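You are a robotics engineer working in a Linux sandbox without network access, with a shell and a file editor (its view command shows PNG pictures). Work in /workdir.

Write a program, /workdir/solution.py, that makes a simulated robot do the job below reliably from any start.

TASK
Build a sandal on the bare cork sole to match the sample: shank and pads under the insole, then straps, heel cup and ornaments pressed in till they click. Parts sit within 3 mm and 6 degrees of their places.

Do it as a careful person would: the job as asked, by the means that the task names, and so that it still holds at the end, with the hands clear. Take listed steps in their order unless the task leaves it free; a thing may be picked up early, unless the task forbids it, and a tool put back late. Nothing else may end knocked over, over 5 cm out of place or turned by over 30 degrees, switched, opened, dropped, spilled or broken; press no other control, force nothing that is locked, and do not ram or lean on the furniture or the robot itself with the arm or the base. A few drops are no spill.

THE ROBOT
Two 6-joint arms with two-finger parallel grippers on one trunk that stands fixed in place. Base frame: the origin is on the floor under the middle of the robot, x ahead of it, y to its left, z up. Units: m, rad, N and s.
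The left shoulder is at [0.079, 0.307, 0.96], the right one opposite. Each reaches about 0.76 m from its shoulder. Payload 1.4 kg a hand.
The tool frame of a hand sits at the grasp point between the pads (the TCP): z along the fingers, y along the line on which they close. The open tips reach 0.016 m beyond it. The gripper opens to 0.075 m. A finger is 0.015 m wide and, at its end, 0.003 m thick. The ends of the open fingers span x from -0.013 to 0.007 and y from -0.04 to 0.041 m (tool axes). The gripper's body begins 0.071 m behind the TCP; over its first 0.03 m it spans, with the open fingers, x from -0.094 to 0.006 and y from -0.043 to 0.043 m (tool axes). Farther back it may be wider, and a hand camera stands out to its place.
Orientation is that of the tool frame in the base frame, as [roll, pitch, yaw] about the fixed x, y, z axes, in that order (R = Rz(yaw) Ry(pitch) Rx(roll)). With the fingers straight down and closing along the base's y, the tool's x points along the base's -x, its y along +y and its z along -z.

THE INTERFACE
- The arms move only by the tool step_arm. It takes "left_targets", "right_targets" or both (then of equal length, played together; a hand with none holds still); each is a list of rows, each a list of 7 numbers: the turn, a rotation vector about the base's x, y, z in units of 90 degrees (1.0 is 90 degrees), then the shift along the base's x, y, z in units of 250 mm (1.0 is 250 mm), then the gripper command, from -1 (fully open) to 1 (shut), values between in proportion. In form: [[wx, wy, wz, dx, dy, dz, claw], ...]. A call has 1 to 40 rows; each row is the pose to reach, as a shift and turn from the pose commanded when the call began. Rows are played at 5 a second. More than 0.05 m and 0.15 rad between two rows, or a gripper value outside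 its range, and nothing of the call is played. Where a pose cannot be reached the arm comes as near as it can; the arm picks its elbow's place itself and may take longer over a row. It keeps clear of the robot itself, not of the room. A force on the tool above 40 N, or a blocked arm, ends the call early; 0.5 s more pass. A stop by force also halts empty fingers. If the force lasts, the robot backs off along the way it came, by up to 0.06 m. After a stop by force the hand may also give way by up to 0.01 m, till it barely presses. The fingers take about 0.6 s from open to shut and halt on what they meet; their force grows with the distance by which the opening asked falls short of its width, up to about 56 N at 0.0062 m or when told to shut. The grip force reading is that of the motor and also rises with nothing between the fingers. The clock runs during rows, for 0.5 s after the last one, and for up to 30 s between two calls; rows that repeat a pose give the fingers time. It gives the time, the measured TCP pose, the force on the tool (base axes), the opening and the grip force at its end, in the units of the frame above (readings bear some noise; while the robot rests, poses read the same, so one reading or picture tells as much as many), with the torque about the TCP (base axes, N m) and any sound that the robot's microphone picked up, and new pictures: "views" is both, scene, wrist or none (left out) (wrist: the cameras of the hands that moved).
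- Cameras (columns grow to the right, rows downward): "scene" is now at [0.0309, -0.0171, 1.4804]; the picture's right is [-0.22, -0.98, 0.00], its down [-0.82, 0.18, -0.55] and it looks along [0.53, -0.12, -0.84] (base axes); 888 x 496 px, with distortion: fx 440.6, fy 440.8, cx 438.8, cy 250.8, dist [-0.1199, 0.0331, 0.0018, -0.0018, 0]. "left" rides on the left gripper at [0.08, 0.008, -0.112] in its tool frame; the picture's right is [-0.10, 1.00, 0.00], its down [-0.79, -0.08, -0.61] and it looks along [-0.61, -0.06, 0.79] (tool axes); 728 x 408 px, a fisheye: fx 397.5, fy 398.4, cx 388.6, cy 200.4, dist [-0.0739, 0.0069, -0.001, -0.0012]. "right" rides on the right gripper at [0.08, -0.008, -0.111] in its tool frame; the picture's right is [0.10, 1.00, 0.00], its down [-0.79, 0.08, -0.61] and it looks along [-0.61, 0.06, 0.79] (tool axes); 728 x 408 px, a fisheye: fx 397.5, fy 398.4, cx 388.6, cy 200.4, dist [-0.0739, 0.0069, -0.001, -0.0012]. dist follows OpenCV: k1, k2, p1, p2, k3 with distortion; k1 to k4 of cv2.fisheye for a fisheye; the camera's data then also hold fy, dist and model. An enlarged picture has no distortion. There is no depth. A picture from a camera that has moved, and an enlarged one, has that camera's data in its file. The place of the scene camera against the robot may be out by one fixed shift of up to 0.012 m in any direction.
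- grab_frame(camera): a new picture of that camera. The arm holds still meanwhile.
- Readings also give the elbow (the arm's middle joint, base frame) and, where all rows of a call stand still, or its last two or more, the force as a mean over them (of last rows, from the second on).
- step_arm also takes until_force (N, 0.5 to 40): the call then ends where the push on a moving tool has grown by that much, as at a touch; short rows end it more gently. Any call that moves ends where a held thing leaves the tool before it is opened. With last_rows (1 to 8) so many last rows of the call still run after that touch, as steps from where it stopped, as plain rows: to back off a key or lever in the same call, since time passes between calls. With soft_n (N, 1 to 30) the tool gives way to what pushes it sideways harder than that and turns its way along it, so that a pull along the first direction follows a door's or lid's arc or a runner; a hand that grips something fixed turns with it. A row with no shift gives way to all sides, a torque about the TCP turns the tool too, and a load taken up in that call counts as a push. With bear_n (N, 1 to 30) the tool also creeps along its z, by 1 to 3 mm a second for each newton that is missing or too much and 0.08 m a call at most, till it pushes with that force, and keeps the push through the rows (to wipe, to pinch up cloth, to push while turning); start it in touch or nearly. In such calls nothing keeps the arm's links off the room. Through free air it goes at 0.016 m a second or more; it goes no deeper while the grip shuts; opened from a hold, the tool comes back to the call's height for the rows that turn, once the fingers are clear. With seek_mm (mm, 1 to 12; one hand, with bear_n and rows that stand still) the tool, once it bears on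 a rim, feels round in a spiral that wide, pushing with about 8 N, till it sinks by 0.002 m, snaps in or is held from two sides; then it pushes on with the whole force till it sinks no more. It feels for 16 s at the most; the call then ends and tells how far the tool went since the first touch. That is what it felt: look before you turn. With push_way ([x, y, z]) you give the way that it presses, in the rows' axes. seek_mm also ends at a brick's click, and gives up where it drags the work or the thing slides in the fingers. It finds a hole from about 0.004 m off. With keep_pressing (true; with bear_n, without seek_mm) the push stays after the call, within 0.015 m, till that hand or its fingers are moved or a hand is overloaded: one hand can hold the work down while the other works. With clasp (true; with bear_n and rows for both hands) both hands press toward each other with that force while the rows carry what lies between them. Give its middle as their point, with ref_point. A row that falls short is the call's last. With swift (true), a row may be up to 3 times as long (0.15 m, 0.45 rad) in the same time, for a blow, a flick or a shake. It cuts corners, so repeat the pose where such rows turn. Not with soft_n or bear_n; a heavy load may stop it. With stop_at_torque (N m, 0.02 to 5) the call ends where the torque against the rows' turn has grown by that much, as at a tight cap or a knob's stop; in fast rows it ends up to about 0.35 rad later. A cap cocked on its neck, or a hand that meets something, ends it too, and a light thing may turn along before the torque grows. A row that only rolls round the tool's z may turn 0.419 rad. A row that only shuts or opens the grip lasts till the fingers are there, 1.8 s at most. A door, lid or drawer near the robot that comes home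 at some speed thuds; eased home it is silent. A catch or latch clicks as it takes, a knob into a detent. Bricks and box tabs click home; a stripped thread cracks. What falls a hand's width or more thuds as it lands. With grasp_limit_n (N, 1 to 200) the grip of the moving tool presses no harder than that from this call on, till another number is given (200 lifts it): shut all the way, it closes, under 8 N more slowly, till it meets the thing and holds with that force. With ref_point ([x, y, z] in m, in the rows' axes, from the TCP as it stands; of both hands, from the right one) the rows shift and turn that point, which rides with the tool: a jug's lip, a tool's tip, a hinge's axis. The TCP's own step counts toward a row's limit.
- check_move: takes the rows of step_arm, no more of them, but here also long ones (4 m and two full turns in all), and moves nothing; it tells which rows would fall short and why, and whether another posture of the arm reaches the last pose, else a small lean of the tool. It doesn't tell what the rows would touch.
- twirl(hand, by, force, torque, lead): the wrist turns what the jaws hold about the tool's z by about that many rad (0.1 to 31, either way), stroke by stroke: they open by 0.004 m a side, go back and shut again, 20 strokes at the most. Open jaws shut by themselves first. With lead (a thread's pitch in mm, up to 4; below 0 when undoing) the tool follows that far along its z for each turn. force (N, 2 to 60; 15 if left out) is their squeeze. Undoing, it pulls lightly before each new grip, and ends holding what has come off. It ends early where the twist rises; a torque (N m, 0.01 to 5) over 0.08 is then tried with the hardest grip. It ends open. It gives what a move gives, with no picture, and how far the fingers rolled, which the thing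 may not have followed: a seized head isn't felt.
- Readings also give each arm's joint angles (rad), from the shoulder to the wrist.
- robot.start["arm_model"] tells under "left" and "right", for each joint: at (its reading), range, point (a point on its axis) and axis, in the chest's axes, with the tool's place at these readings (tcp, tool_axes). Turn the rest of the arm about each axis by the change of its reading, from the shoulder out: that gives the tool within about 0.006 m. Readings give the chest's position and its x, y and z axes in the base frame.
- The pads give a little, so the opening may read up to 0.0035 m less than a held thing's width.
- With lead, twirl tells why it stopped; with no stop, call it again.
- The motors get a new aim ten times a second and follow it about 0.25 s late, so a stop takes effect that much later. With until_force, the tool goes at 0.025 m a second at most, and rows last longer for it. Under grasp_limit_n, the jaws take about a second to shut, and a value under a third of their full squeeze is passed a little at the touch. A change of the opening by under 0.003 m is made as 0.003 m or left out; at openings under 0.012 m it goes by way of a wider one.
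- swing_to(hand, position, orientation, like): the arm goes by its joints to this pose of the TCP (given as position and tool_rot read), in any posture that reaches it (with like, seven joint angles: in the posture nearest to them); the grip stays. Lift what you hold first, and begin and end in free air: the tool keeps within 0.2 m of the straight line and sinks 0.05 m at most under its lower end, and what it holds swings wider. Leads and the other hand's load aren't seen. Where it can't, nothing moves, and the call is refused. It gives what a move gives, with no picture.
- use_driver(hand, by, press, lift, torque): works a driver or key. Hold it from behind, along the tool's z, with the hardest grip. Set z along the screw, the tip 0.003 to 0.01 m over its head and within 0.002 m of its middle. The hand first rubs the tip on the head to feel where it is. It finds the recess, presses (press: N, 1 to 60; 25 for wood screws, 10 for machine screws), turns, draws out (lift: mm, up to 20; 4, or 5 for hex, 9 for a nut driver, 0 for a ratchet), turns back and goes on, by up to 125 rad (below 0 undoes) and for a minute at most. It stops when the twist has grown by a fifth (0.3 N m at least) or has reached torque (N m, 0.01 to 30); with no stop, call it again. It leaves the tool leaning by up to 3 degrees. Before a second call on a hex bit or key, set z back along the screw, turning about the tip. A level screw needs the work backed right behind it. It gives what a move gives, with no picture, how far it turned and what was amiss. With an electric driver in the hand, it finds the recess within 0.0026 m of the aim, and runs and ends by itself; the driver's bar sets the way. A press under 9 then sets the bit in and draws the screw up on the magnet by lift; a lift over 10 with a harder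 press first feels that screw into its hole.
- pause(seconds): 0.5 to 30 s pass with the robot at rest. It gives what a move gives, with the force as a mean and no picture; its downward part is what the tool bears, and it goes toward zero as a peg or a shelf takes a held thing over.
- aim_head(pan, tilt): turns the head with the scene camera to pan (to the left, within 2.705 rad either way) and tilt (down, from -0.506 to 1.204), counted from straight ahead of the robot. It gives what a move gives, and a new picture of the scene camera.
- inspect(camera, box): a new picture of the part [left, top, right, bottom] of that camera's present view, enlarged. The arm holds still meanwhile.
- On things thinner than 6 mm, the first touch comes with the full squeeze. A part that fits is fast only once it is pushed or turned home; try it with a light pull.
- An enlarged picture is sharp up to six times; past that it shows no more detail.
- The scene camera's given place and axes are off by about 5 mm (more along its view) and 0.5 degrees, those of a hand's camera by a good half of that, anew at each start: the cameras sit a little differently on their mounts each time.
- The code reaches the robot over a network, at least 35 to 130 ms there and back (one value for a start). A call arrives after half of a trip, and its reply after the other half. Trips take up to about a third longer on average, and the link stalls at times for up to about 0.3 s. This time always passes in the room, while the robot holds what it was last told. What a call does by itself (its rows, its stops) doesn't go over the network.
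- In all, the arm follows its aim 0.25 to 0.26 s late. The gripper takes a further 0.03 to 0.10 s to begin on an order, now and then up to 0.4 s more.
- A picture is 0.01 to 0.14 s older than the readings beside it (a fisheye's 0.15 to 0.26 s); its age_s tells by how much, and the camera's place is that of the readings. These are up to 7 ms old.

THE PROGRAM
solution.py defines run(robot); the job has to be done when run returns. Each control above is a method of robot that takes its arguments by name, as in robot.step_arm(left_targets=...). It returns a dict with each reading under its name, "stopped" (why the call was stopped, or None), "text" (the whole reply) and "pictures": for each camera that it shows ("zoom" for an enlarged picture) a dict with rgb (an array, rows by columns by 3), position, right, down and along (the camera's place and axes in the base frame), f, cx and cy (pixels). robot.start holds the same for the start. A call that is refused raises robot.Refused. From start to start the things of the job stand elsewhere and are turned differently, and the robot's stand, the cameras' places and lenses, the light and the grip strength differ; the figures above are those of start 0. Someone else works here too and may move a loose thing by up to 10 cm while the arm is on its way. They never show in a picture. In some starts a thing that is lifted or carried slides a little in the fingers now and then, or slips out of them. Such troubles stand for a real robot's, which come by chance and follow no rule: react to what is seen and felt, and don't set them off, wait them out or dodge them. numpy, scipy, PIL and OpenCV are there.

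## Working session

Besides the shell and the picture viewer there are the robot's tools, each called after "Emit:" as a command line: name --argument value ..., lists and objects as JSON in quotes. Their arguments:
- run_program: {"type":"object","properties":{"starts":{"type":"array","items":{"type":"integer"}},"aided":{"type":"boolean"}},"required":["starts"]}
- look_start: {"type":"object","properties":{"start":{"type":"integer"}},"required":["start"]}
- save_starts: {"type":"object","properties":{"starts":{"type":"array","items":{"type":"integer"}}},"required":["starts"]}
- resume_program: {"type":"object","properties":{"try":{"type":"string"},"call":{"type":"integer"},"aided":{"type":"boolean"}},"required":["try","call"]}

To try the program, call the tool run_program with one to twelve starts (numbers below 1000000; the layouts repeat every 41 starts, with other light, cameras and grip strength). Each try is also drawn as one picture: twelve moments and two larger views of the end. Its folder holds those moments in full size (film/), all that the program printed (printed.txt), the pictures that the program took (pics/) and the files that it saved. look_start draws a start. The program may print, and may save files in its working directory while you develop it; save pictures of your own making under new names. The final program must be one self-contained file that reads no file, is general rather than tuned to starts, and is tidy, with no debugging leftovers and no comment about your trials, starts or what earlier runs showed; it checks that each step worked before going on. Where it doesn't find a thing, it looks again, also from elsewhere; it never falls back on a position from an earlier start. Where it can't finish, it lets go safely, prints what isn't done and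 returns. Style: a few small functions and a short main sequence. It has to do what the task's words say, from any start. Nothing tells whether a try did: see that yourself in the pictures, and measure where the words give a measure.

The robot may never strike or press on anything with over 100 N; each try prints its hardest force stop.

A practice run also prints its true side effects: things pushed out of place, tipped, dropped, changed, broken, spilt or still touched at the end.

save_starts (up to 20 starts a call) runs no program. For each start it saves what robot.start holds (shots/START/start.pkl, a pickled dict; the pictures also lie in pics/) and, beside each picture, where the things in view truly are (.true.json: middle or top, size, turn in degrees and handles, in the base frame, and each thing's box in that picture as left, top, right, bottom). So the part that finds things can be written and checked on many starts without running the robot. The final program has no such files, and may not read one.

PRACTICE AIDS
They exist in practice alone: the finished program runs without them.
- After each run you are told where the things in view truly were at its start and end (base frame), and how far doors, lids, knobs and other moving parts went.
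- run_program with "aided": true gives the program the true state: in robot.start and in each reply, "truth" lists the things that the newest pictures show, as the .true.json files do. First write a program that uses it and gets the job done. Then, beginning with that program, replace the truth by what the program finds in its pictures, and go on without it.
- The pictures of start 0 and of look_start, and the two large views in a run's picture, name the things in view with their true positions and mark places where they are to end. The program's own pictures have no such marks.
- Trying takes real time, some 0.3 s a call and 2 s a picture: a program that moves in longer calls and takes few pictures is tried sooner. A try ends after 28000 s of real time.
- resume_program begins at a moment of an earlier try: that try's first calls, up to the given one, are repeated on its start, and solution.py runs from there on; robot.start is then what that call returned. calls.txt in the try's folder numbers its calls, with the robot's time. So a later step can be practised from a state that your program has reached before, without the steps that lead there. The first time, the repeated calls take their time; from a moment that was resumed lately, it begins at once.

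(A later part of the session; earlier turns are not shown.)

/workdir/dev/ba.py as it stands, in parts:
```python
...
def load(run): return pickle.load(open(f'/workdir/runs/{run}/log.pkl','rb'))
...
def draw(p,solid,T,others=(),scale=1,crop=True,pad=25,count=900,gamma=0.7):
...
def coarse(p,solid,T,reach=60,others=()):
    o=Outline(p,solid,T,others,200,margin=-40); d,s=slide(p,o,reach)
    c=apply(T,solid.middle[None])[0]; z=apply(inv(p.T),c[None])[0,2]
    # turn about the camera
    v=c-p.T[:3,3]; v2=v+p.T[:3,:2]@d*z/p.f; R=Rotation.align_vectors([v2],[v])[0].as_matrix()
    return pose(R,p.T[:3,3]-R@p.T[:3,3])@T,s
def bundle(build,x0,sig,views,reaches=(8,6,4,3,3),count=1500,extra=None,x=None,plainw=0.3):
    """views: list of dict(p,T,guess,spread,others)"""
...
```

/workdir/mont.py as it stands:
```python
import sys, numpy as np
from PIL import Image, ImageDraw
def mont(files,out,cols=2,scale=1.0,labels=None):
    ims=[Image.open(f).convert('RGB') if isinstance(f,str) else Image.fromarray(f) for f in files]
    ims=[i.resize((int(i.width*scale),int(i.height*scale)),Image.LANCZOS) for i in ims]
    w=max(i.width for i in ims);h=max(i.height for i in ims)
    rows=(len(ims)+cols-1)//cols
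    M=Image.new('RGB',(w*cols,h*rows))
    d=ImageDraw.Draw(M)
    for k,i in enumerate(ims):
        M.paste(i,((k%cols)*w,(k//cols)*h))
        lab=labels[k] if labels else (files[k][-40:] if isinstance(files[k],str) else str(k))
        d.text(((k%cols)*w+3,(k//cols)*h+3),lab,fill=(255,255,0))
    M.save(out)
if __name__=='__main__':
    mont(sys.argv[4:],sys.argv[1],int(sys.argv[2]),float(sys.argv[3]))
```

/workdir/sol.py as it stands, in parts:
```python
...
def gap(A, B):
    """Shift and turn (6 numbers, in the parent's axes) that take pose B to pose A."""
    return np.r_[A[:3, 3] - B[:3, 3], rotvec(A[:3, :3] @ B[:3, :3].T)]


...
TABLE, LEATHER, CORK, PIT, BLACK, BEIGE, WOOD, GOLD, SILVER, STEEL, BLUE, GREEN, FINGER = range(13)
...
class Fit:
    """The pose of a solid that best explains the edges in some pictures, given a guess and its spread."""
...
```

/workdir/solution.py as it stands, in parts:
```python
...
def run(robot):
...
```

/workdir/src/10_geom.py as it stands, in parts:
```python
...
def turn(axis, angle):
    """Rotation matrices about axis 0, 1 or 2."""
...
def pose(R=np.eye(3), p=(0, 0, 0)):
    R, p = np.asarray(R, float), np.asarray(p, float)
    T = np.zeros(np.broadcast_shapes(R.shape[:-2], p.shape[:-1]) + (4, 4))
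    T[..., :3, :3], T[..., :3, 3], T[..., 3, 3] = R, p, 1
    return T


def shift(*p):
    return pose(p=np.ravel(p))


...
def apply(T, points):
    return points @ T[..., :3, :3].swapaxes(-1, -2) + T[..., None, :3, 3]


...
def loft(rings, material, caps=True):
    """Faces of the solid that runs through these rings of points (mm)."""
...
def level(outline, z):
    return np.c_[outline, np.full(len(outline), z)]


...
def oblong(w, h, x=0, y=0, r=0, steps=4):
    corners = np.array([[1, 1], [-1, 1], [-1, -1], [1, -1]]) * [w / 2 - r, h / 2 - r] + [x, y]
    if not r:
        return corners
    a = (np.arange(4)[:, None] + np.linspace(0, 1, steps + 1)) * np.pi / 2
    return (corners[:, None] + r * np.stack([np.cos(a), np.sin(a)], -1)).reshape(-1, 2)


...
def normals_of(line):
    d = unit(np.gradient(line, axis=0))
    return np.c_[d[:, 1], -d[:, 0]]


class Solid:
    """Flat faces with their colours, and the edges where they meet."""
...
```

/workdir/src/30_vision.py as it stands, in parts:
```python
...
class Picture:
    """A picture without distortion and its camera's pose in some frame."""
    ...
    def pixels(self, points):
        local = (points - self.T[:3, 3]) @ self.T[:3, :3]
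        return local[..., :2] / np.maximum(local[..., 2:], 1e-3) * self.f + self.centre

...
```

```bash
cd /workdir && cat dev/ba.py dev/m_sole.py dev/show.py dev/kin.py; cat solution.py; cat build.py
```

```text
import sys,pickle,json; sys.path[:0]=['/workdir','/workdir/dev']
from sol import *
from mont import mont
np.set_printoptions(precision=3,suppress=True,linewidth=200)
def load(run): return pickle.load(open(f'/workdir/runs/{run}/log.pkl','rb'))
def toolT(e,h): return pose(Rotation.from_euler('xyz',e[h+'_tool_rot']).as_matrix(),e[h+'_position'])
def raw_ends(faces): return np.concatenate([np.stack([l,np.roll(l,-1,0)],1) for _,ls in faces for l in ls])*MM
def draw(p,solid,T,others=(),scale=1,crop=True,pad=25,count=900,gamma=0.7):
    o=Outline(p,solid,T,others,count); im=(255*(p.rgb/255.)**gamma).astype(np.uint8); px=o.pixels
    off,pw=o.measure(p,3) if len(px) else ([],[])
    if crop and len(px):
        lo=np.maximum(px.min(0)-pad,0).astype(int); hi=np.minimum(px.max(0)+pad,p.size).astype(int); im=im[lo[1]:hi[1],lo[0]:hi[0]]; px=px-lo
    if scale>20: scale=scale/max(im.shape)
    im=cv2.resize(im,None,fx=scale,fy=scale,interpolation=cv2.INTER_CUBIC)
    for x,a,b in zip((px+0.5)*scale-0.5,off,pw):
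        cv2.circle(im,tuple((x*16).astype(int)),12,(0,255,0) if abs(a)<1 and b>0.3 else (255,0,255),-1,cv2.LINE_AA,4)
    return im
def coarse(p,solid,T,reach=60,others=()):
    o=Outline(p,solid,T,others,200,margin=-40); d,s=slide(p,o,reach)
    c=apply(T,solid.middle[None])[0]; z=apply(inv(p.T),c[None])[0,2]
    # turn about the camera
    v=c-p.T[:3,3]; v2=v+p.T[:3,:2]@d*z/p.f; R=Rotation.align_vectors([v2],[v])[0].as_matrix()
    return pose(R,p.T[:3,3]-R@p.T[:3,3])@T,s
def bundle(build,x0,sig,views,reaches=(8,6,4,3,3),count=1500,extra=None,x=None,plainw=0.3):
    """views: list of dict(p,T,guess,spread,others)"""
    x0=np.array(x0,float); x=x0.copy() if x is None else np.array(x,float); sig=np.array(sig,float); n=len(x)
    for reach in reaches:
        faces=build(x); S=Solid(faces); E0=raw_ends(faces)[S.first]
        dE=np.stack([(raw_ends(build(x+np.eye(n)[i]*1e-4))[S.first]-E0)/1e-4 for i in range(n)],-1)
        rows=[]
        for v in views:
            o=Outline(v['p'],S,v['T'],v.get('others',()),count); J=slopes(v['p'],o,v['T']); off,pw=o.measure(v['p'],reach)
            dP=dE[o.edge,0]*(1-o.part[:,None,None])+dE[o.edge,1]*o.part[:,None,None]
            Jx=np.einsum('nk,nkp->np',J[:,:3]@v['T'][:3,:3],dP)
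            rows.append((J,Jx,off,np.clip(pw/0.6,0,1)**2*np.where(o.plain,plainw,1)*min(1,o.spacing/8)))
        m=len(views); d=np.zeros(n+6*m)
        for scale in reach*np.geomspace(0.6,0.2,6):
            H=np.zeros((n+6*m,)*2); g=np.zeros(n+6*m); H[:n,:n]=np.diag(1/sig**2); g[:n]=(x0-x)/sig**2
            if extra is not None:
                r0=extra(x); A=np.stack([(extra(x+np.eye(n)[i]*1e-4)-r0)/1e-4 for i in range(n)],-1); H[:n,:n]+=A.T@A; g[:n]-=A.T@r0
            res=[]
            for k,(J,Jx,off,tr) in enumerate(rows):
                idx=np.r_[np.arange(n),n+6*k+np.arange(6)]; A=np.c_[Jx,J]; r=off-A@d[idx]; w=tr/(1+(r/scale)**2)**2/(0.7*scale)**2
                H[np.ix_(idx,idx)]+=A.T@(w[:,None]*A); g[idx]+=A.T@(w*off); P=1/np.square(views[k]['spread'])
                H[idx[n:],idx[n:]]+=P; g[idx[n:]]+=P*gap(views[k]['guess'],views[k]['T']); res.append((np.average(np.abs(r)<1,weights=tr+1e-9),np.sqrt(np.average(r**2,weights=w+1e-12))))
            d=np.linalg.solve(H,g)
        x+=d[:n]
        for k,v in enumerate(views): v['T']=nudged(v['T'],d[n+6*k:n+6*k+6])
        print('reach',reach,'inl/rms',np.mean(res,0),'dx',np.abs(d[:n]).max().round(3),flush=True)
    print(np.array(res)[:,0].round(2))
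    return x,np.sqrt(np.diag(np.linalg.inv(H))[:n])
from ba import *
from scipy.interpolate import CubicSpline
# frame: x across (towards robot at yaw 180), y to the toe, z up from the table; read from the rectified view (y+7.5)
out=np.array([(-135,0),(-133.5,-10),(-129.5,-20),(-122,-28.5),(-112,-33.5),(-100,-36.3),(-80,-38.8),(-60,-40.2),(-40,-42),(-20,-44.5),(0,-47.7),(15,-49.3),(30,-50),(45,-49),(60,-46.3),(75,-41.7),(90,-34.5),(103,-25.5),(113,-14.5),(118.3,-4),(120,7),(118,17),(113,26),(103,34.7),(90,41.5),(75,46),(60,48.2),(45,48.8),(30,48),(15,46),(0,43.3),(-20,39.7),(-40,37.6),(-60,37),(-80,37),(-100,35.5),(-112,32.5),(-122,27.5),(-129.5,19.5),(-133.5,10)])
inn=np.array([(-127,0),(-125.5,-8),(-122,-16),(-114,-23),(-104,-27),(-80,-30.2),(-60,-31.5),(-40,-33.2),(-20,-35.8),(0,-39),(15,-40.5),(30,-41),(45,-40),(58,-37.8),(72,-33.5),(85,-27.5),(97,-19.5),(105.5,-10.5),(110,-1),(111,8),(109,15),(105,21.5),(97,28),(86,33.5),(72,37.7),(60,39.3),(45,39.8),(30,39),(15,37),(0,34.3),(-20,30.7),(-40,28.7),(-60,28.2),(-80,28.2),(-100,26.5),(-110,24),(-117,20),(-122,15),(-125.5,7.5)])
conv=lambda a: np.c_[a[:,1]+0.6,a[:,0]+7.5]
out,inn=conv(out),conv(inn)
def cn(l):
    d=unit(np.roll(l,-1,0)-np.roll(l,1,0)); n=np.c_[d[:,1],-d[:,0]]
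    return n*np.sign(area_vector(level(l,0))[2])
no,ni=cn(out),cn(inn)
def smooth(l,k=2):
    t=np.r_[0,np.arange(1,len(l)+1)]; s=np.r_[0,np.cumsum(np.linalg.norm(np.roll(l,-1,0)-l,axis=1))]
    return CubicSpline(s,np.r_[l,l[:1]],bc_type='periodic')(np.interp(np.arange(len(l)*k)/k,t,s))
P=dict(top=34,band=32,sole=4,taper=0.01,floor=30,
 hx0=0,hy0=-123,hx1=-32.6,hx2=31.9,hy=-82.5,ix1=-36.8,ix2=33.2,iy=-23,wx1=-43.6,wx2=40.4,wy=29.5,tx1=-37.7,tx2=42.3,ty=73.8,
 sw=3.8,lh=10.8,li=20.8,lw=28.8,lt=12.8,
 px=0,py=-91.5,pr=18.7,kx=-1,ky=-18,kw=15.4,kl=91.4,fx=0.5,fy=53.5,fw=53.4,fl=31.4,fr=13,pd=9,kd=6,fd=9)
K=list(P)
def build(x):
    p=dict(zip(K,x)); o=smooth(out+no*x[len(K):len(K)+len(out),None]); i=inn+ni*x[len(K)+len(out):,None]; n=cn(o)
    sl=[oblong(p['lh'],p['sw'],p['hx0'],p['hy0'])]+[oblong(p['sw'],p['l'+k],p[k+'x'+j],p[k+'y']) for k in 'hiwt' for j in '12']
    pk=[circle(p['pr'],p['px'],p['py'],16),oblong(p['kw'],p['kl'],p['kx'],p['ky']),oblong(p['fw'],p['fl'],p['fx'],p['fy'],p['fr'])]
    b=o-n*p['taper']
    F=loft([level(b,0),level(b,p['sole'])],BLACK,False)+loft([level(b,p['sole']),level(o,p['band'])],CORK,False)+prism(o,p['band'],p['top'],LEATHER,False)
    F+=flat(o,p['top'],LEATHER,[i]+sl)+pit(i,p['floor'],p['top'],LEATHER)+flat(i,p['floor'],CORK,pk)
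    for s in sl: F+=pit(s,24,p['top'],BLACK)+flat(s,24,BLACK)
    for s,d in zip(pk,('pd','kd','fd')): F+=pit(s,p['floor']-p[d],p['floor'],PIT)+flat(s,p['floor']-p[d],PIT)
    return F
x0=np.r_[list(P.values()),np.zeros(len(out)+len(inn))]
if __name__=='__main__':
    import time
    S=Solid(build(x0)); T0=pose(turn(2,np.pi),[0.469,-0.041,0.74]); views=[]
    for e in load('009_start1'):
        if e['tag'] and e['tag'][:2]==('zoom','cork sole'):
            p=Picture(e['pictures']['zoom']); t=time.time(); T,s=coarse(p,S,T0,50); t1=time.time(); sp=[.02]*3+[.1]*3
            f=Fit([(p,())],S,T0,sp,(16,12,8,6,4,3),T); print(e['n'],e['tag'][2],round(s,2),round(f.quality,2),gap(f.T,T0)*[1e3,1e3,1e3,57,57,57],round(t1-t,2),round(time.time()-t1,2))
            views.append(dict(p=p,T=f.T,guess=T0,spread=sp,n=e['n']))
    sig=np.ones(len(x0))*1.0; sig[0]=0.001
    def extra(x):
        o=smooth(out+no*x[len(K):len(K)+len(out),None]); lo,hi=o.min(0),o.max(0)
        return np.r_[(hi[1]-lo[1]-254)/0.02,(hi+lo)/0.02,(x[K.index('hx0')]-x[K.index('px')])*0]
    x,sd=bundle(build,x0,sig,views,extra=extra)
    print({k:(round(float(a),2),round(float(b),2)) for k,a,b in zip(K,x,sd)})
    pickle.dump((x,[(v['n'],v['T']) for v in views]),open('/workdir/dev/sole.pkl','wb'))
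    S=Solid(build(x)); print(S.low,S.high)
    mont([draw(v['p'],S,v['T'],scale=900,count=1500) for v in views[0:22:7]],'/workdir/v/m.png',2,1)
import sys; sys.path.insert(0,'dev'); sys.path.insert(0,'.')
from arm0 import *
from mont import mont
L=pickle.load(open(sys.argv[1]+'/log.pkl','rb'))
ims=[];lab=[];c=int(sys.argv[4])
for e in L:
    if e['n'] in map(int,sys.argv[5:]):
        im=e['pictures']['zoom']['rgb']; im=im[c:728-c,c:728-c]; im=(255*(im/255.)**0.75).astype(np.uint8)
        ims.append(im); lab.append(f"{e['n']} {e['tag'][1]}")
mont(ims,'v/m.png',int(sys.argv[2]),float(sys.argv[3]),lab)
from x0 import *
J6=[0,1,3,4,5,6]
class Kin:
    def __init__(s,m,chest):
        s.at=np.array(m['at'])[J6]; s.rng=np.array(m['range'])[J6]
        s.pt=np.array(m['point'])[J6]+chest; a=np.array(m['axis'])[J6]; s.ax=a/np.linalg.norm(a,axis=1,keepdims=True)
        R=np.array(m['tool_axes']).T; U,_,V=np.linalg.svd(R)
        s.T0=T_(U@V,np.array(m['tcp'])+chest)
    def fk(s,q,jac=False):
        T=np.eye(4);A=[];P=[]
        for i in range(6):
            A.append(T[:3,:3]@s.ax[i]);P.append(T[:3,:3]@s.pt[i]+T[:3,3])
            R=rv(s.ax[i]*(q[i]-s.at[i])); T=T@T_(R,s.pt[i]-R@s.pt[i])
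        T=T@s.T0
        if not jac: return T
        A=np.array(A);P=np.array(P)
        return T,np.vstack([np.cross(A,T[:3,3]-P).T,A.T]),P
    def ik(s,T,q):
        q=np.array(q,float)
        for i in range(30):
            X,J,_=s.fk(q,True); e=np.r_[T[:3,3]-X[:3,3],vr(T[:3,:3]@X[:3,:3].T)]
            if np.abs(e).max()<1e-8: break
            d=np.linalg.solve(J.T@J+1e-6*np.eye(6),J.T@e); q+=d*min(1,0.5/np.abs(d).max())
        return q
import sys; sys.path.insert(0,'/workdir/dev')
from arm0 import *
def run(robot):
    b=Bot(robot)
    try:
        A={h:Arm(b,h) for h in('left','right')}; M={h:mount(b,h) for h in A}
        for h in A: A[h].swing(T_(DOWN,[0.26,0.44*-A[h].sg,0.97]))
        r=b.call('aim_head',pan=0,tilt=0.75); print(r['text'][-200:])
        C=np.array(r['pictures']['scene']['position']); h='right'
        c=np.array([0.42,0.06,1.15]); los=(c-C)/np.linalg.norm(c-C)
        z=np.array([0.25,1,0.2]); z-=los*(z@los); z/=np.linalg.norm(z)
        for g in (-1,0,1):
            for roll in np.arange(4)*np.pi/2+0.0 if g!=0 else np.arange(4)*np.pi/2+0.7:
                A[h].grip=g
                T=T_(np.array([-los,np.cross(z,-los),z]).T@Rz(roll),c)
                if A[h].ik(T)[1]<0: print('no',roll,A[h].ik(T)); continue
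                r=A[h].go(T,hold=4,views='both',tag=('grip',h))
                cx,cy=project(r['pictures']['scene'],(T@[-0.0,0,-0.08,1])[:3])[0]
                b.zoom('scene',[cx-150,cy-110,cx+150,cy+110],tag=('zoom','gripper','scene'))
                cx,cy=project(r['pictures']['scene'],(T@[-0.01,0,-0.02,1])[:3])[0]
                b.zoom('scene',[cx-75,cy-45,cx+75,cy+45],tag=('zoom','finger','scene'))
                b.zoom(h,[240,90,540,390],tag=('zoom','own',h))
    finally: b.save()
import glob,sys
fs=sorted(glob.glob('/workdir/src/*.py'))
s=''.join(open(f).read() for f in fs)
open('/workdir/sol.py','w').write(s)
if len(sys.argv)>1: open('/workdir/solution.py','w').write(s)
```

View /workdir/start0/pics/000_scene.png

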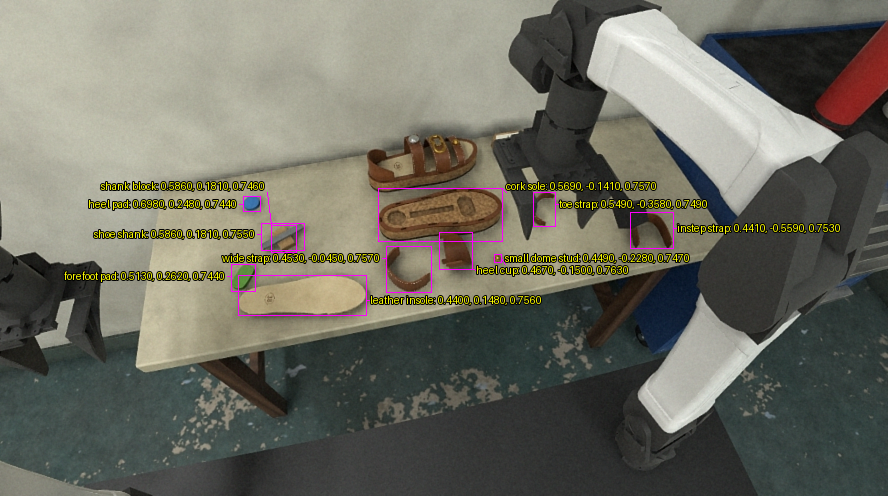

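```bash
cd /workdir && cat shots/1/pics/000_scene.true.json | head -c 5000; ls runs/004_start1/pics; python3 dev/show.py runs/008_start1 3 1 120 6 10 14 18 22 26 30 143 147
```

```text
{"time_s": 0.0, "things": [{"name": "cork sole", "centre": [0.469, -0.041, 0.757], "size": [0.098, 0.254, 0.034], "yaw": -180.0, "tilt": 0, "foot_top_z": [0.74, 0.774], "box": [380, 204, 512, 255]}, {"name": "shoe shank", "centre": [0.551, 0.269, 0.755], "size": [0.014, 0.09, 0.006], "yaw": 153.0, "tilt": 0, "foot_top_z": [0.752, 0.758], "box": [275, 192, 314, 214]}, {"name": "heel pad", "centre": [0.648, 0.252, 0.744], "size": [0.036, 0.036, 0.009], "yaw": 70.0, "tilt": 0, "foot_top_z": [0.74, 0.749], "box": [301, 162, 318, 177]}, {"name": "forefoot pad", "centre": [0.463, 0.159, 0.744], "size": [0.052, 0.03, 0.009], "yaw": -9.0, "tilt": 0, "foot_top_z": [0.74, 0.749], "box": [336, 227, 355, 252]}, {"name": "leather insole", "centre": [0.344, 0.203, 0.756], "size": [0.079, 0.235, 0.004], "yaw": 174.0, "tilt": 0, "foot_top_z": [0.754, 0.758], "box": [254, 274, 378, 317]}, {"name": "heel cup", "centre": [0.467, -0.251, 0.763], "size": [0.068, 0.047, 0.057], "yaw": 175.0, "tilt": 90, "foot_top_z": [0.74, 0.787], "box": [535, 205, 571, 240]}, {"name": "toe strap", "centre": [0.341, -0.083, 0.749], "size": [0.083, 0.018, 0.036], "yaw": 13.0, "tilt": 90, "foot_top_z": [0.74, 0.758], "box": [456, 270, 484, 315]}, {"name": "wide strap", "centre": [0.309, -0.253, 0.757], "size": [0.087, 0.034, 0.053], "yaw": -78.0, "tilt": 90, "foot_top_z": [0.74, 0.774], "box": [538, 280, 590, 320]}, {"name": "instep strap", "centre": [0.621, -0.466, 0.753], "size": [0.073, 0.026, 0.076], "yaw": -133.0, "tilt": 90, "foot_top_z": [0.74, 0.766], "box": [613, 147, 655, 185]}, {"name": "small dome stud", "centre": [0.367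, -0.228, 0.747], "size": [0.014, 0.014, 0.014], "yaw": -10.0, "tilt": 0, "foot_top_z": [0.74, 0.754], "box": [543, 272, 551, 279]}, {"name": "sandal buckle", "centre": [0.601, -0.367, 0.762], "size": [0.056, 0.029, 0.009], "yaw": 178.0, "tilt": 0, "foot_top_z": [0.758, 0.767], "box": [585, 163, 600, 184]}, {"name": "large dome stud", "centre": [0.514, -0.439, 0.747], "size": [0.022, 0.022, 0.014], "yaw": -109.0, "tilt": 0, "foot_top_z": [0.74, 0.754], "box": [627, 204, 639, 213]}, {"name": "insole rest", "centre": [0.344, 0.204, 0.747], "size": [0.22, 0.03, 0.014], "yaw": -96.0, "tilt": 0, "foot_top_z": [0.74, 0.754]}, {"name": "vacuum flask", "centre": [0.4, -0.82, 1.086], "size": [0.076, 0.076, 0.253], "yaw": 0.0, "tilt": 0, "foot_top_z": [0.96, 1.213]}, {"name": "ornament stand", "centre": [0.564, -0.366, 0.749], "size": [0.05, 0.15, 0.018], "yaw": -92.0, "tilt": 0, "foot_top_z": [0.74, 0.758], "box": [576, 162, 613, 221]}, {"name": "shank block", "centre": [0.551, 0.269, 0.746], "size": [0.03, 0.05, 0.012], "yaw": -117.0, "tilt": 0, "foot_top_z": [0.74, 0.752], "box": [283, 193, 309, 218]}]}000_left.json
000_left.png
000_right.json
000_right.png
000_scene.json
000_scene.png
001_zoom.json
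001_zoom.png
002_zoom.json
002_zoom.png
003_zoom.json
003_zoom.png
004_zoom.json
004_zoom.png
005_zoom.json
005_zoom.png
006_zoom.json
006_zoom.png
007_zoom.json
007_zoom.png
```

View /workdir/v/m.png

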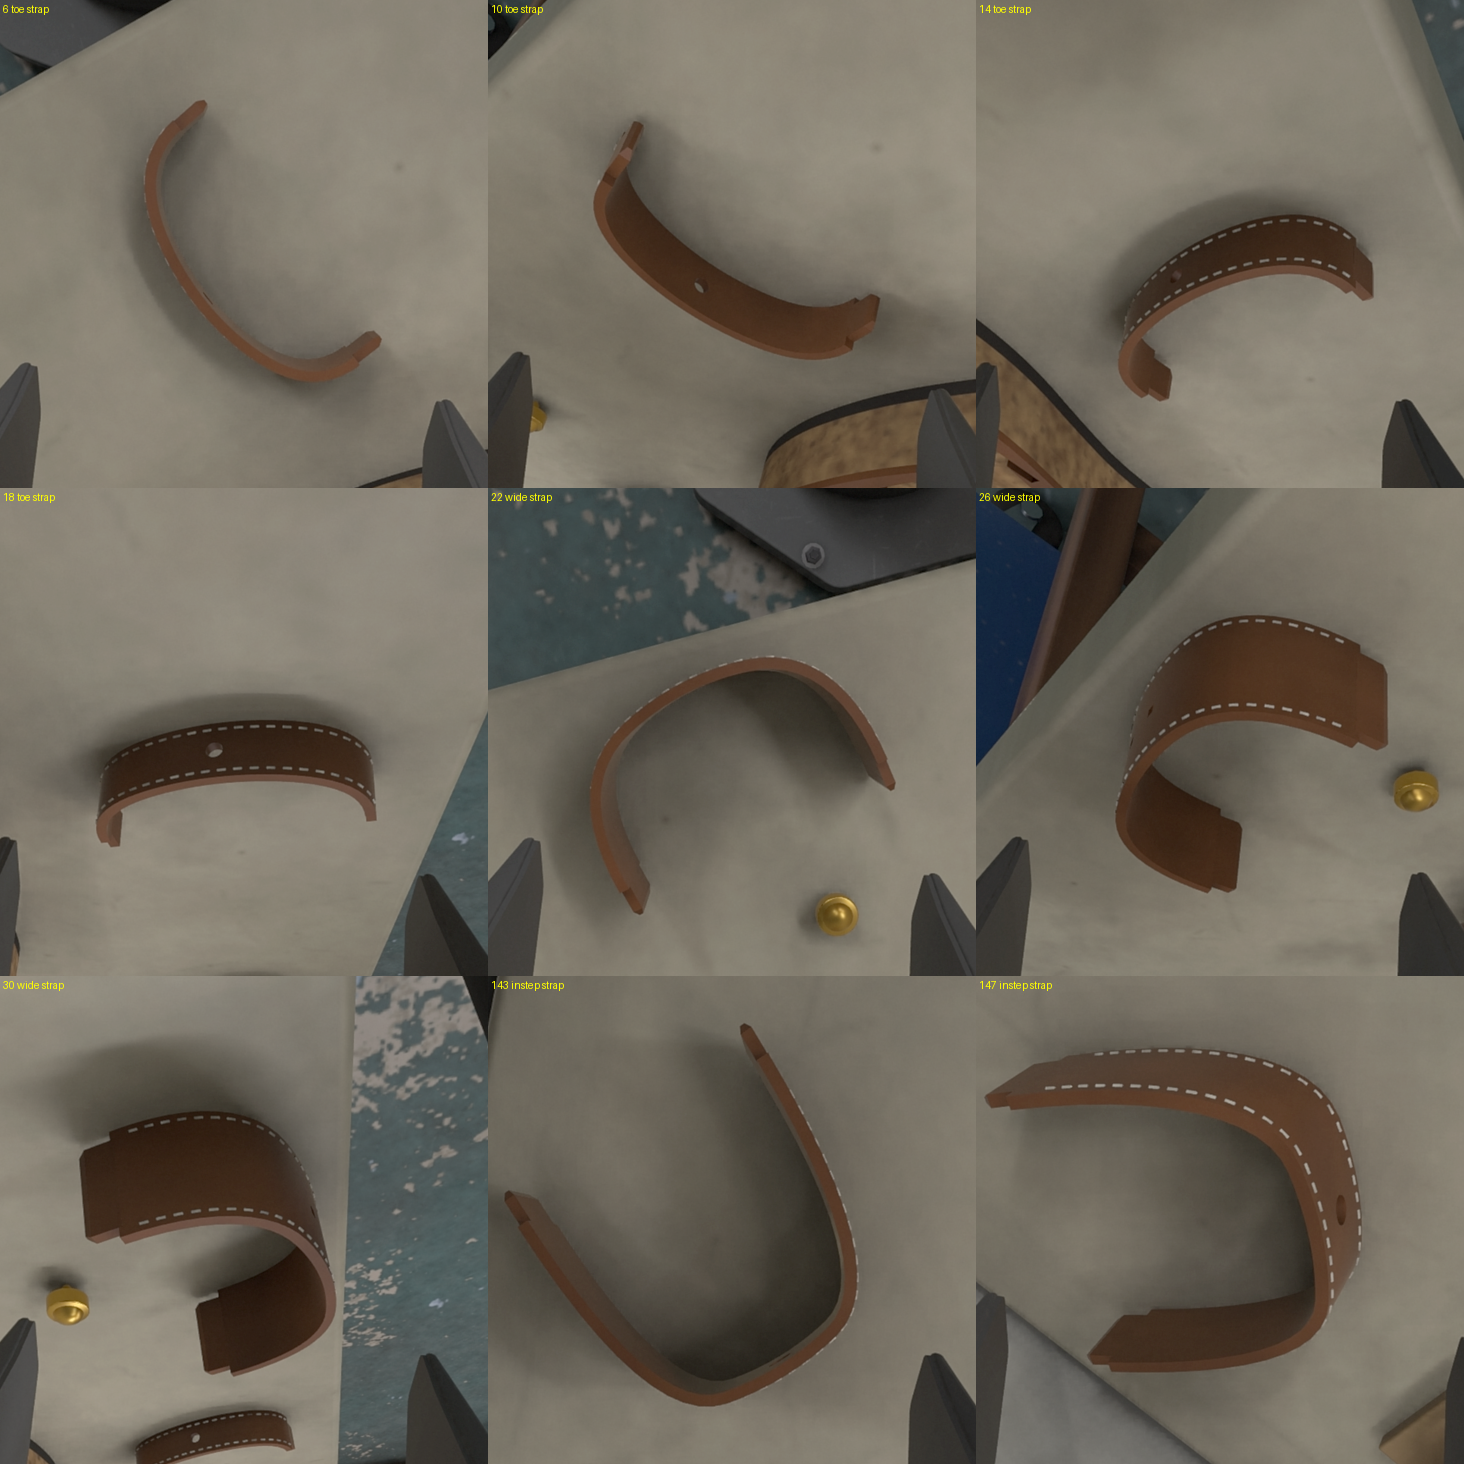

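```bash
cd /workdir && cat > dev/m_strap.py <<'E'
from ba import *
def strap(a,H,n,w,tab,tw,t,tt,ch,ct,cw,skew,dev=None,N=24):
    s=np.linspace(0,np.pi,2001); c=np.cos(s)
    line=np.c_[a*np.sign(c)*np.abs(c)**(2/n), tab+(H-t/2-tab)*np.sin(s).clip(0)**(2/n)]
    d=np.diff(line,axis=0); ang=np.unwrap(np.arctan2(d[:,1],d[:,0])); run=np.r_[0,np.cumsum(np.linalg.norm(d,axis=1)+25*np.abs(np.gradient(ang)))]
    u=np.linspace(0,1,N+1); line=np.c_[np.interp(u*run[-1],run,line[:,0]),np.interp(u*run[-1],run,line[:,1])]
    nr=normals_of(line); nr[0]=[1,0]; nr[-1]=[-1,0]
    if dev is not None: line=line+nr*np.interp(u,np.linspace(0,1,len(dev)+2),np.r_[0,dev,0])[:,None]
    rings=[[(p[0]+i*q[0]*t/2,j*w/2,p[1]+i*q[1]*t/2) for i,j in((1,1),(-1,1),(-1,-1),(1,-1))] for p,q in zip(line,nr)]
    F=loft(rings,LEATHER)
    for sx in(-1,1): F+=loft([level(oblong(ct,tw-2*cw,sx*a),0),level(oblong(tt,tw,sx*a),ch),level(oblong(tt,tw,sx*a),tab-0.001)],LEATHER)
    return F
if __name__=='__main__':
    L=load('008_start1'); name=sys.argv[1]
    c,yaw,(W,w,H),ns={'toe':([0.341,-0.083,0.749],13,(83,18,36),(6,10,14,18)),'wide':([0.309,-0.253,0.757],-78,(87,34,53),(22,26,30)),'instep':([0.621,-0.466,0.753],-133,(73,26,76),(143,147))}[name]
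    x0=np.r_[(W-3)/2,H,2.6 if name!='instep' else 4,w,8,w-6,3,3,1.5,1.5,0.8,0,np.zeros(11)]
    build=lambda x: strap(*x[:12],dev=x[12:])
    S=Solid(build(x0)); best=None
    for sg in(1,-1):
        T0=pose(turn(2,np.radians(yaw))@turn(0,sg*np.pi/2),c)@shift(-S.middle); views=[];q=0
        for e in L:
            if e['n'] in ns:
                p=Picture(e['pictures']['zoom']); T,s=coarse(p,S,T0,80); sp=[.01]*3+[.05]*3
                f=Fit([(p,())],S,T0,sp,(24,16,12,8,6,4,3),T); print(sg,e['n'],round(s,2),round(f.quality,2),gap(f.T,T0)*[1e3,1e3,1e3,57,57,57]); q+=s
                views.append(dict(p=p,T=f.T,guess=T0,spread=sp,n=e['n']))
        if best is None or q>best[0]: best=(q,views)
    views=best[1]
    sig=np.r_[0.05,0.3,1,0.1,1,1,.3,.3,.5,.5,.5,1e-3,np.ones(11)*float(sys.argv[2])]
    x0[0]={'toe':40.05,'wide':42.1,'instep':35.1}[name]
    x,sd=bundle(build,x0,sig,views,(16,12,8,6,4,3,3))
    print('a,H,n,w,tab,tw,t,tt,ch,ct,cw,skew');print(x);print(sd)
    pickle.dump((x,[(v['n'],v['T']) for v in views]),open(f'/workdir/dev/{name}.pkl','wb'))
    S=Solid(build(x)); mont([draw(v['p'],S,v['T'],scale=800,count=700) for v in views],'/workdir/v/m.png',2,1)
E
python3 dev/m_strap.py wide 0.001; python3 dev/m_strap.py instep 0.001; python3 dev/m_strap.py toe 0.001
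```

```text
1 22 0.57 0.77 [ 0.195 -4.486 -4.199  0.37  -0.517 -0.5  ]
1 26 0.65 0.91 [-0.865  0.747  1.017  1.169 -1.136 -0.144]
1 30 0.64 0.92 [ 3.852  0.725  0.518  0.522 -0.627 -0.381]
-1 22 0.16 0.17 [27.198  1.057 -4.618  0.026 -0.558  1.325]
-1 26 0.25 0.19 [18.513  3.439  0.055  0.178  1.573  1.544]
-1 30 0.31 0.15 [ 8.842 -2.641  3.16   0.29  -0.953  1.607]
reach 16 inl/rms [0.737 0.815] dx 1.183
reach 12 inl/rms [0.802 0.619] dx 0.087
reach 8 inl/rms [0.863 0.461] dx 0.23
reach 6 inl/rms [0.901 0.378] dx 0.201
reach 4 inl/rms [0.93  0.321] dx 0.085
reach 3 inl/rms [0.934 0.276] dx 0.05
reach 3 inl/rms [0.946 0.277] dx 0.038
[0.95 0.93 0.95]
a,H,n,w,tab,tw,t,tt,ch,ct,cw,skew
[42.102 53.263  2.58  33.939  9.415 27.758  2.941  3.001  1.912  1.533  1.342  0.    -0.    -0.     0.     0.    -0.     0.    -0.     0.     0.    -0.    -0.   ]
[0.048 0.1   0.007 0.072 0.082 0.115 0.032 0.083 0.142 0.22  0.135 0.001 0.001 0.001 0.001 0.001 0.001 0.001 0.001 0.001 0.001 0.001 0.001]
1 143 0.46 0.43 [ 4.308  0.467  0.452  2.397  2.611 -3.677]
1 147 0.47 0.45 [ -0.924 -12.393   3.363  -0.035  -3.171  -3.746]
-1 143 0.19 0.24 [ 28.146 -18.14    1.285  -2.506  -0.538  -3.582]
-1 147 0.19 0.22 [ 15.375 -20.831   2.935   1.96   -2.312  -6.096]
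reach 16 inl/rms [0.383 1.429] dx 0.857
reach 12 inl/rms [0.424 1.145] dx 0.598
reach 8 inl/rms [0.485 0.823] dx 1.25
reach 6 inl/rms [0.542 0.628] dx 0.194
reach 4 inl/rms [0.671 0.432] dx 0.418
reach 3 inl/rms [0.756 0.322] dx 0.14
reach 3 inl/rms [0.775 0.315] dx 0.102
[0.78 0.77]
a,H,n,w,tab,tw,t,tt,ch,ct,cw,skew
[35.103 75.854  3.112 26.037  5.753 19.556  2.988  2.968  2.217  1.566  0.996  0.     0.    -0.     0.     0.    -0.    -0.     0.     0.     0.    -0.     0.   ]
[0.047 0.161 0.011 0.085 0.25  0.327 0.036 0.09  0.23  0.272 0.419 0.001 0.001 0.001 0.001 0.001 0.001 0.001 0.001 0.001 0.001 0.001 0.001]
1 6 0.59 0.57 [-1.731  1.118 -1.437 -3.725 -1.441 -2.664]
1 10 0.65 0.71 [-4.036  0.111 -1.246  1.981 -1.469  0.62 ]
1 14 0.5 0.68 [ 5.878 10.448  3.666  1.087 -1.487 -2.696]
1 18 0.55 0.78 [ 4.215  9.655  4.764  3.154 -0.445 -1.61 ]
-1 6 0.15 0.13 [-6.509 18.302 -1.228 -0.466  2.671 -0.5  ]
-1 10 0.23 0.13 [  9.861 -15.626  10.483  -0.795   0.6     1.09 ]
-1 14 0.19 0.13 [  6.1    -9.824 -13.506   1.302   0.458  -1.2  ]
-1 18 0.28 0.25 [  6.572   3.093 -15.932   0.676   1.12   -1.352]
reach 16 inl/rms [0.724 0.872] dx 1.139
reach 12 inl/rms [0.806 0.6  ] dx 0.267
reach 8 inl/rms [0.888 0.386] dx 0.178
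reach 6 inl/rms [0.909 0.332] dx 0.085
reach 4 inl/rms [0.928 0.267] dx 0.082
reach 3 inl/rms [0.948 0.225] dx 0.076
reach 3 inl/rms [0.962 0.223] dx 0.027
[0.96 0.94 0.97 0.97]
a,H,n,w,tab,tw,t,tt,ch,ct,cw,skew
[40.078 35.398  2.221 17.869  9.602 11.79   2.961  2.937  1.886  1.089  1.369  0.    -0.     0.     0.    -0.    -0.     0.    -0.    -0.     0.     0.    -0.   ]
[0.048 0.093 0.007 0.049 0.1   0.118 0.029 0.063 0.134 0.121 0.139 0.001 0.001 0.001 0.001 0.001 0.001 0.001 0.001 0.001 0.001 0.001 0.001]
```

View /workdir/v/m.png

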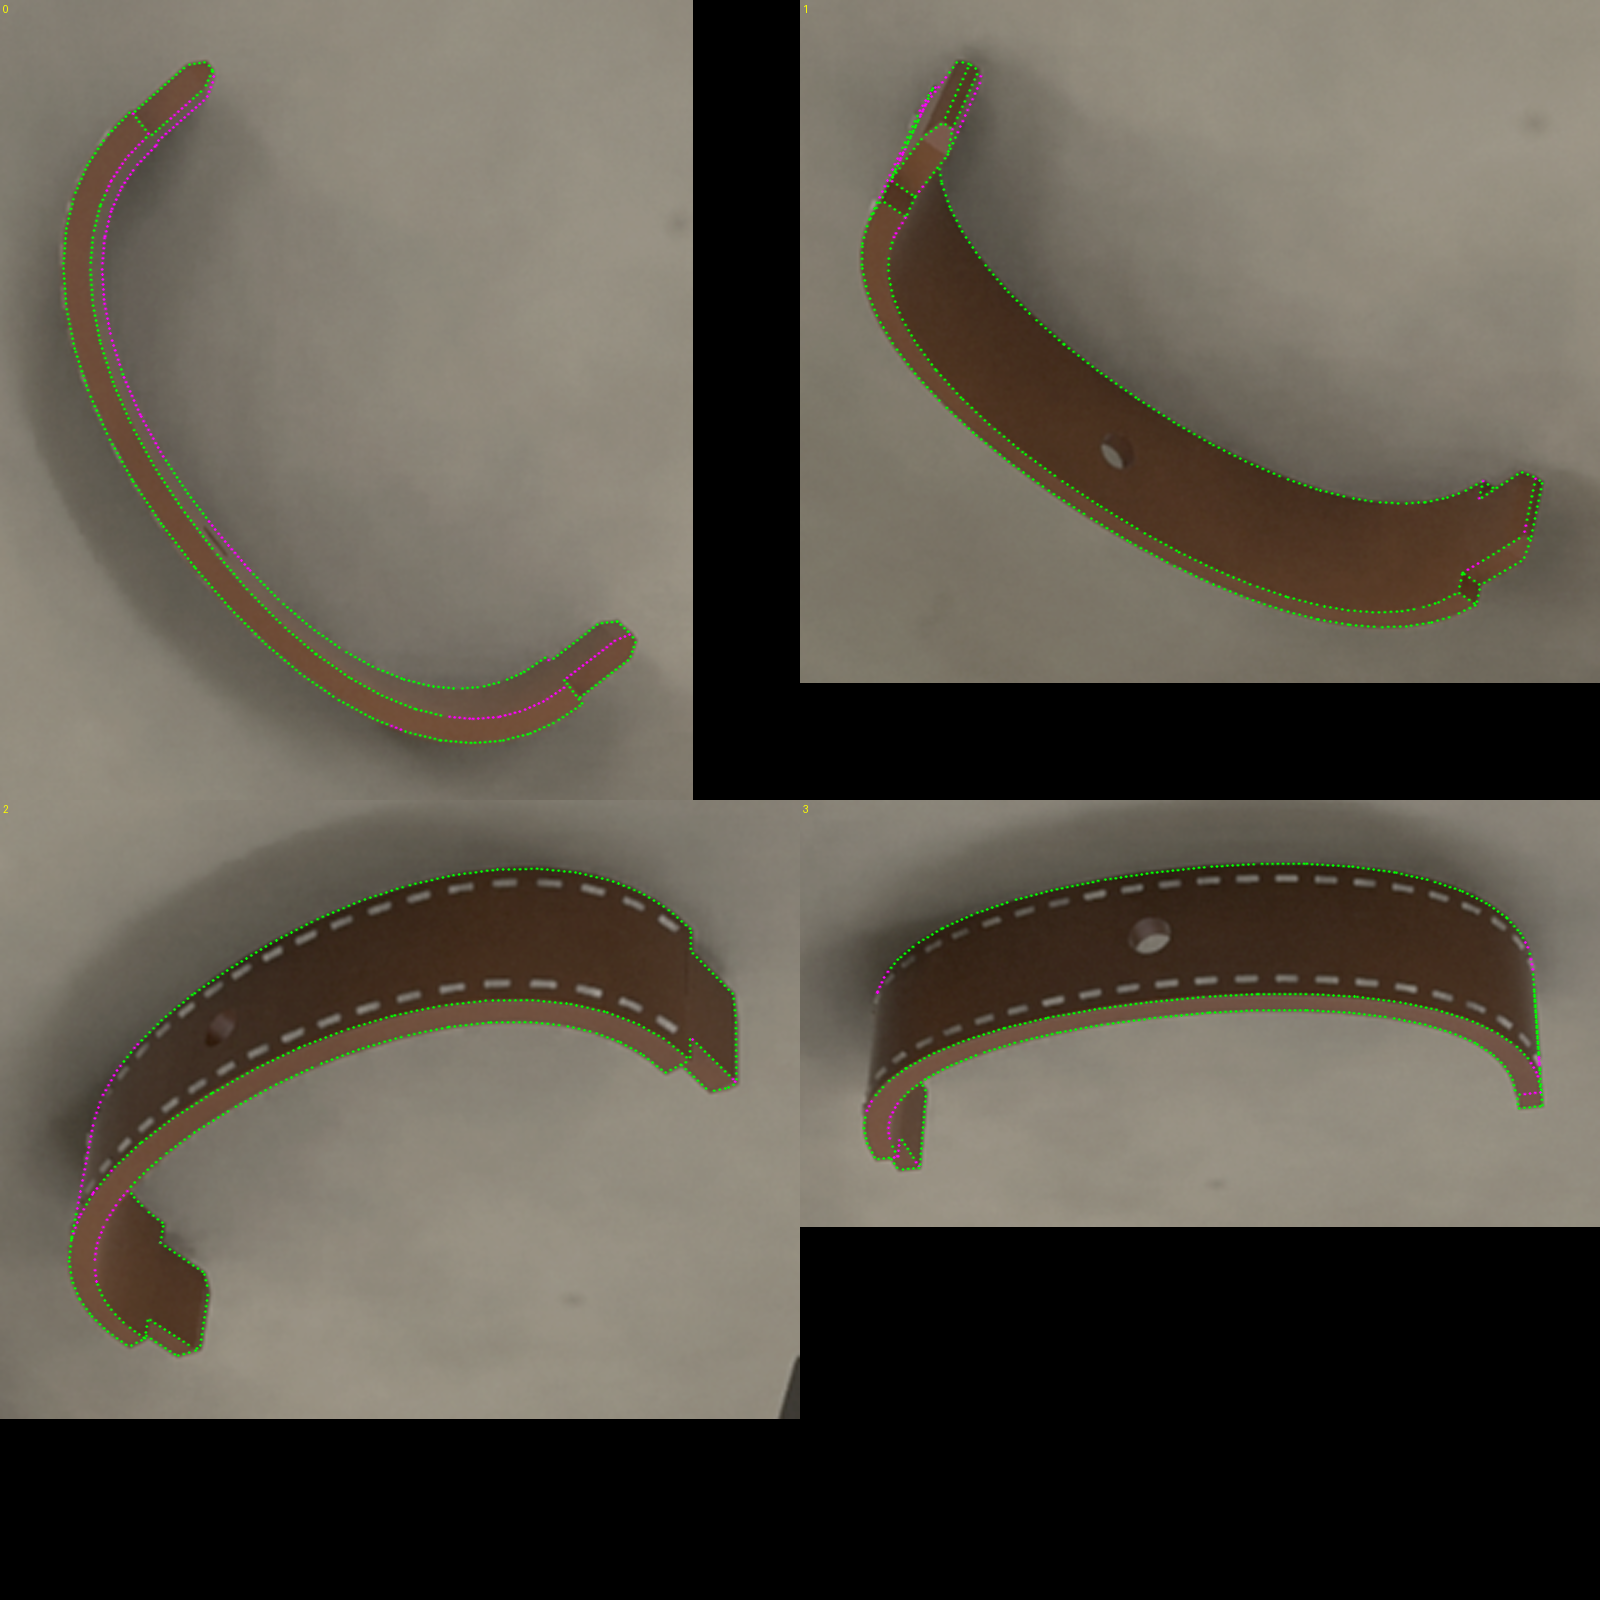

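```bash
cd /workdir && sed -i 's/x0=np.r_\[(W-3)\/2,H,2.6 if name!=.instep. else 4,w,8,w-6,3,3,1.5,1.5,0.8,0,np.zeros(11)\]/x0=np.r_[(W-3)\/2,H,{"toe":2.2,"wide":2.6,"instep":3.0}[name],w,9.5,w-6,3,3,2,1.2,1.2,0,np.zeros(11)]/; s/sig=np.r_\[0.05,0.3,1,0.1,1,1,/sig=np.r_[0.05,0.3,1,0.1,0.15,0.2,/' dev/m_strap.py && python3 dev/m_strap.py instep 0.001 | tail -5; cp v/m.png v/a.png
cat > dev/unwrap.py <<'E'
from m_strap import *
L={e['n']:e for e in load('008_start1')}; ims=[];lab=[]
for name in('toe','wide','instep'):
    x,vs=pickle.load(open(f'/workdir/dev/{name}.pkl','rb')); a,H,n,w,tab=x[:5]
    X,Y=np.meshgrid(np.arange(-30,30,0.1),np.arange(-15,15,0.1))
    for k,T in vs:
        p=Picture(L[k]['pictures']['zoom']); side=1 if apply(inv(T),p.T[None,:3,3])[0,2]>H/1000 else -1
        Z=tab+(H-1.5-tab)*(1-np.abs(X/a)**n)**(1/n)+1.5*side
        px=p.pixels(apply(T,np.stack([X,Y,Z],-1)*MM)).astype(np.float32)
        im=cv2.remap(p.rgb,px[...,0],px[...,1],cv2.INTER_CUBIC); im=(255*(im/255.)**0.6).astype(np.uint8)
        for g in range(0,600,50): im[:12,g]=(255,255,0)
        im[::4,300]=(0,255,0); im[150,::8]=(0,255,0); ims.append(im); lab.append(f'{name} {k} {side}')
mont(ims,'/workdir/v/m.png',3,1,lab)
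E
python3 dev/unwrap.py
```

```text
reach 3 inl/rms [0.773 0.331] dx 0.034
[0.82 0.73]
a,H,n,w,tab,tw,t,tt,ch,ct,cw,skew
[35.099 76.102  2.888 25.994  9.382 19.979  3.02   3.023  1.849  0.745  1.39   0.    -0.    -0.     0.    -0.     0.    -0.     0.     0.     0.    -0.    -0.   ]
[0.047 0.153 0.011 0.08  0.119 0.148 0.036 0.065 0.165 0.232 0.226 0.001 0.001 0.001 0.001 0.001 0.001 0.001 0.001 0.001 0.001 0.001 0.001]
```

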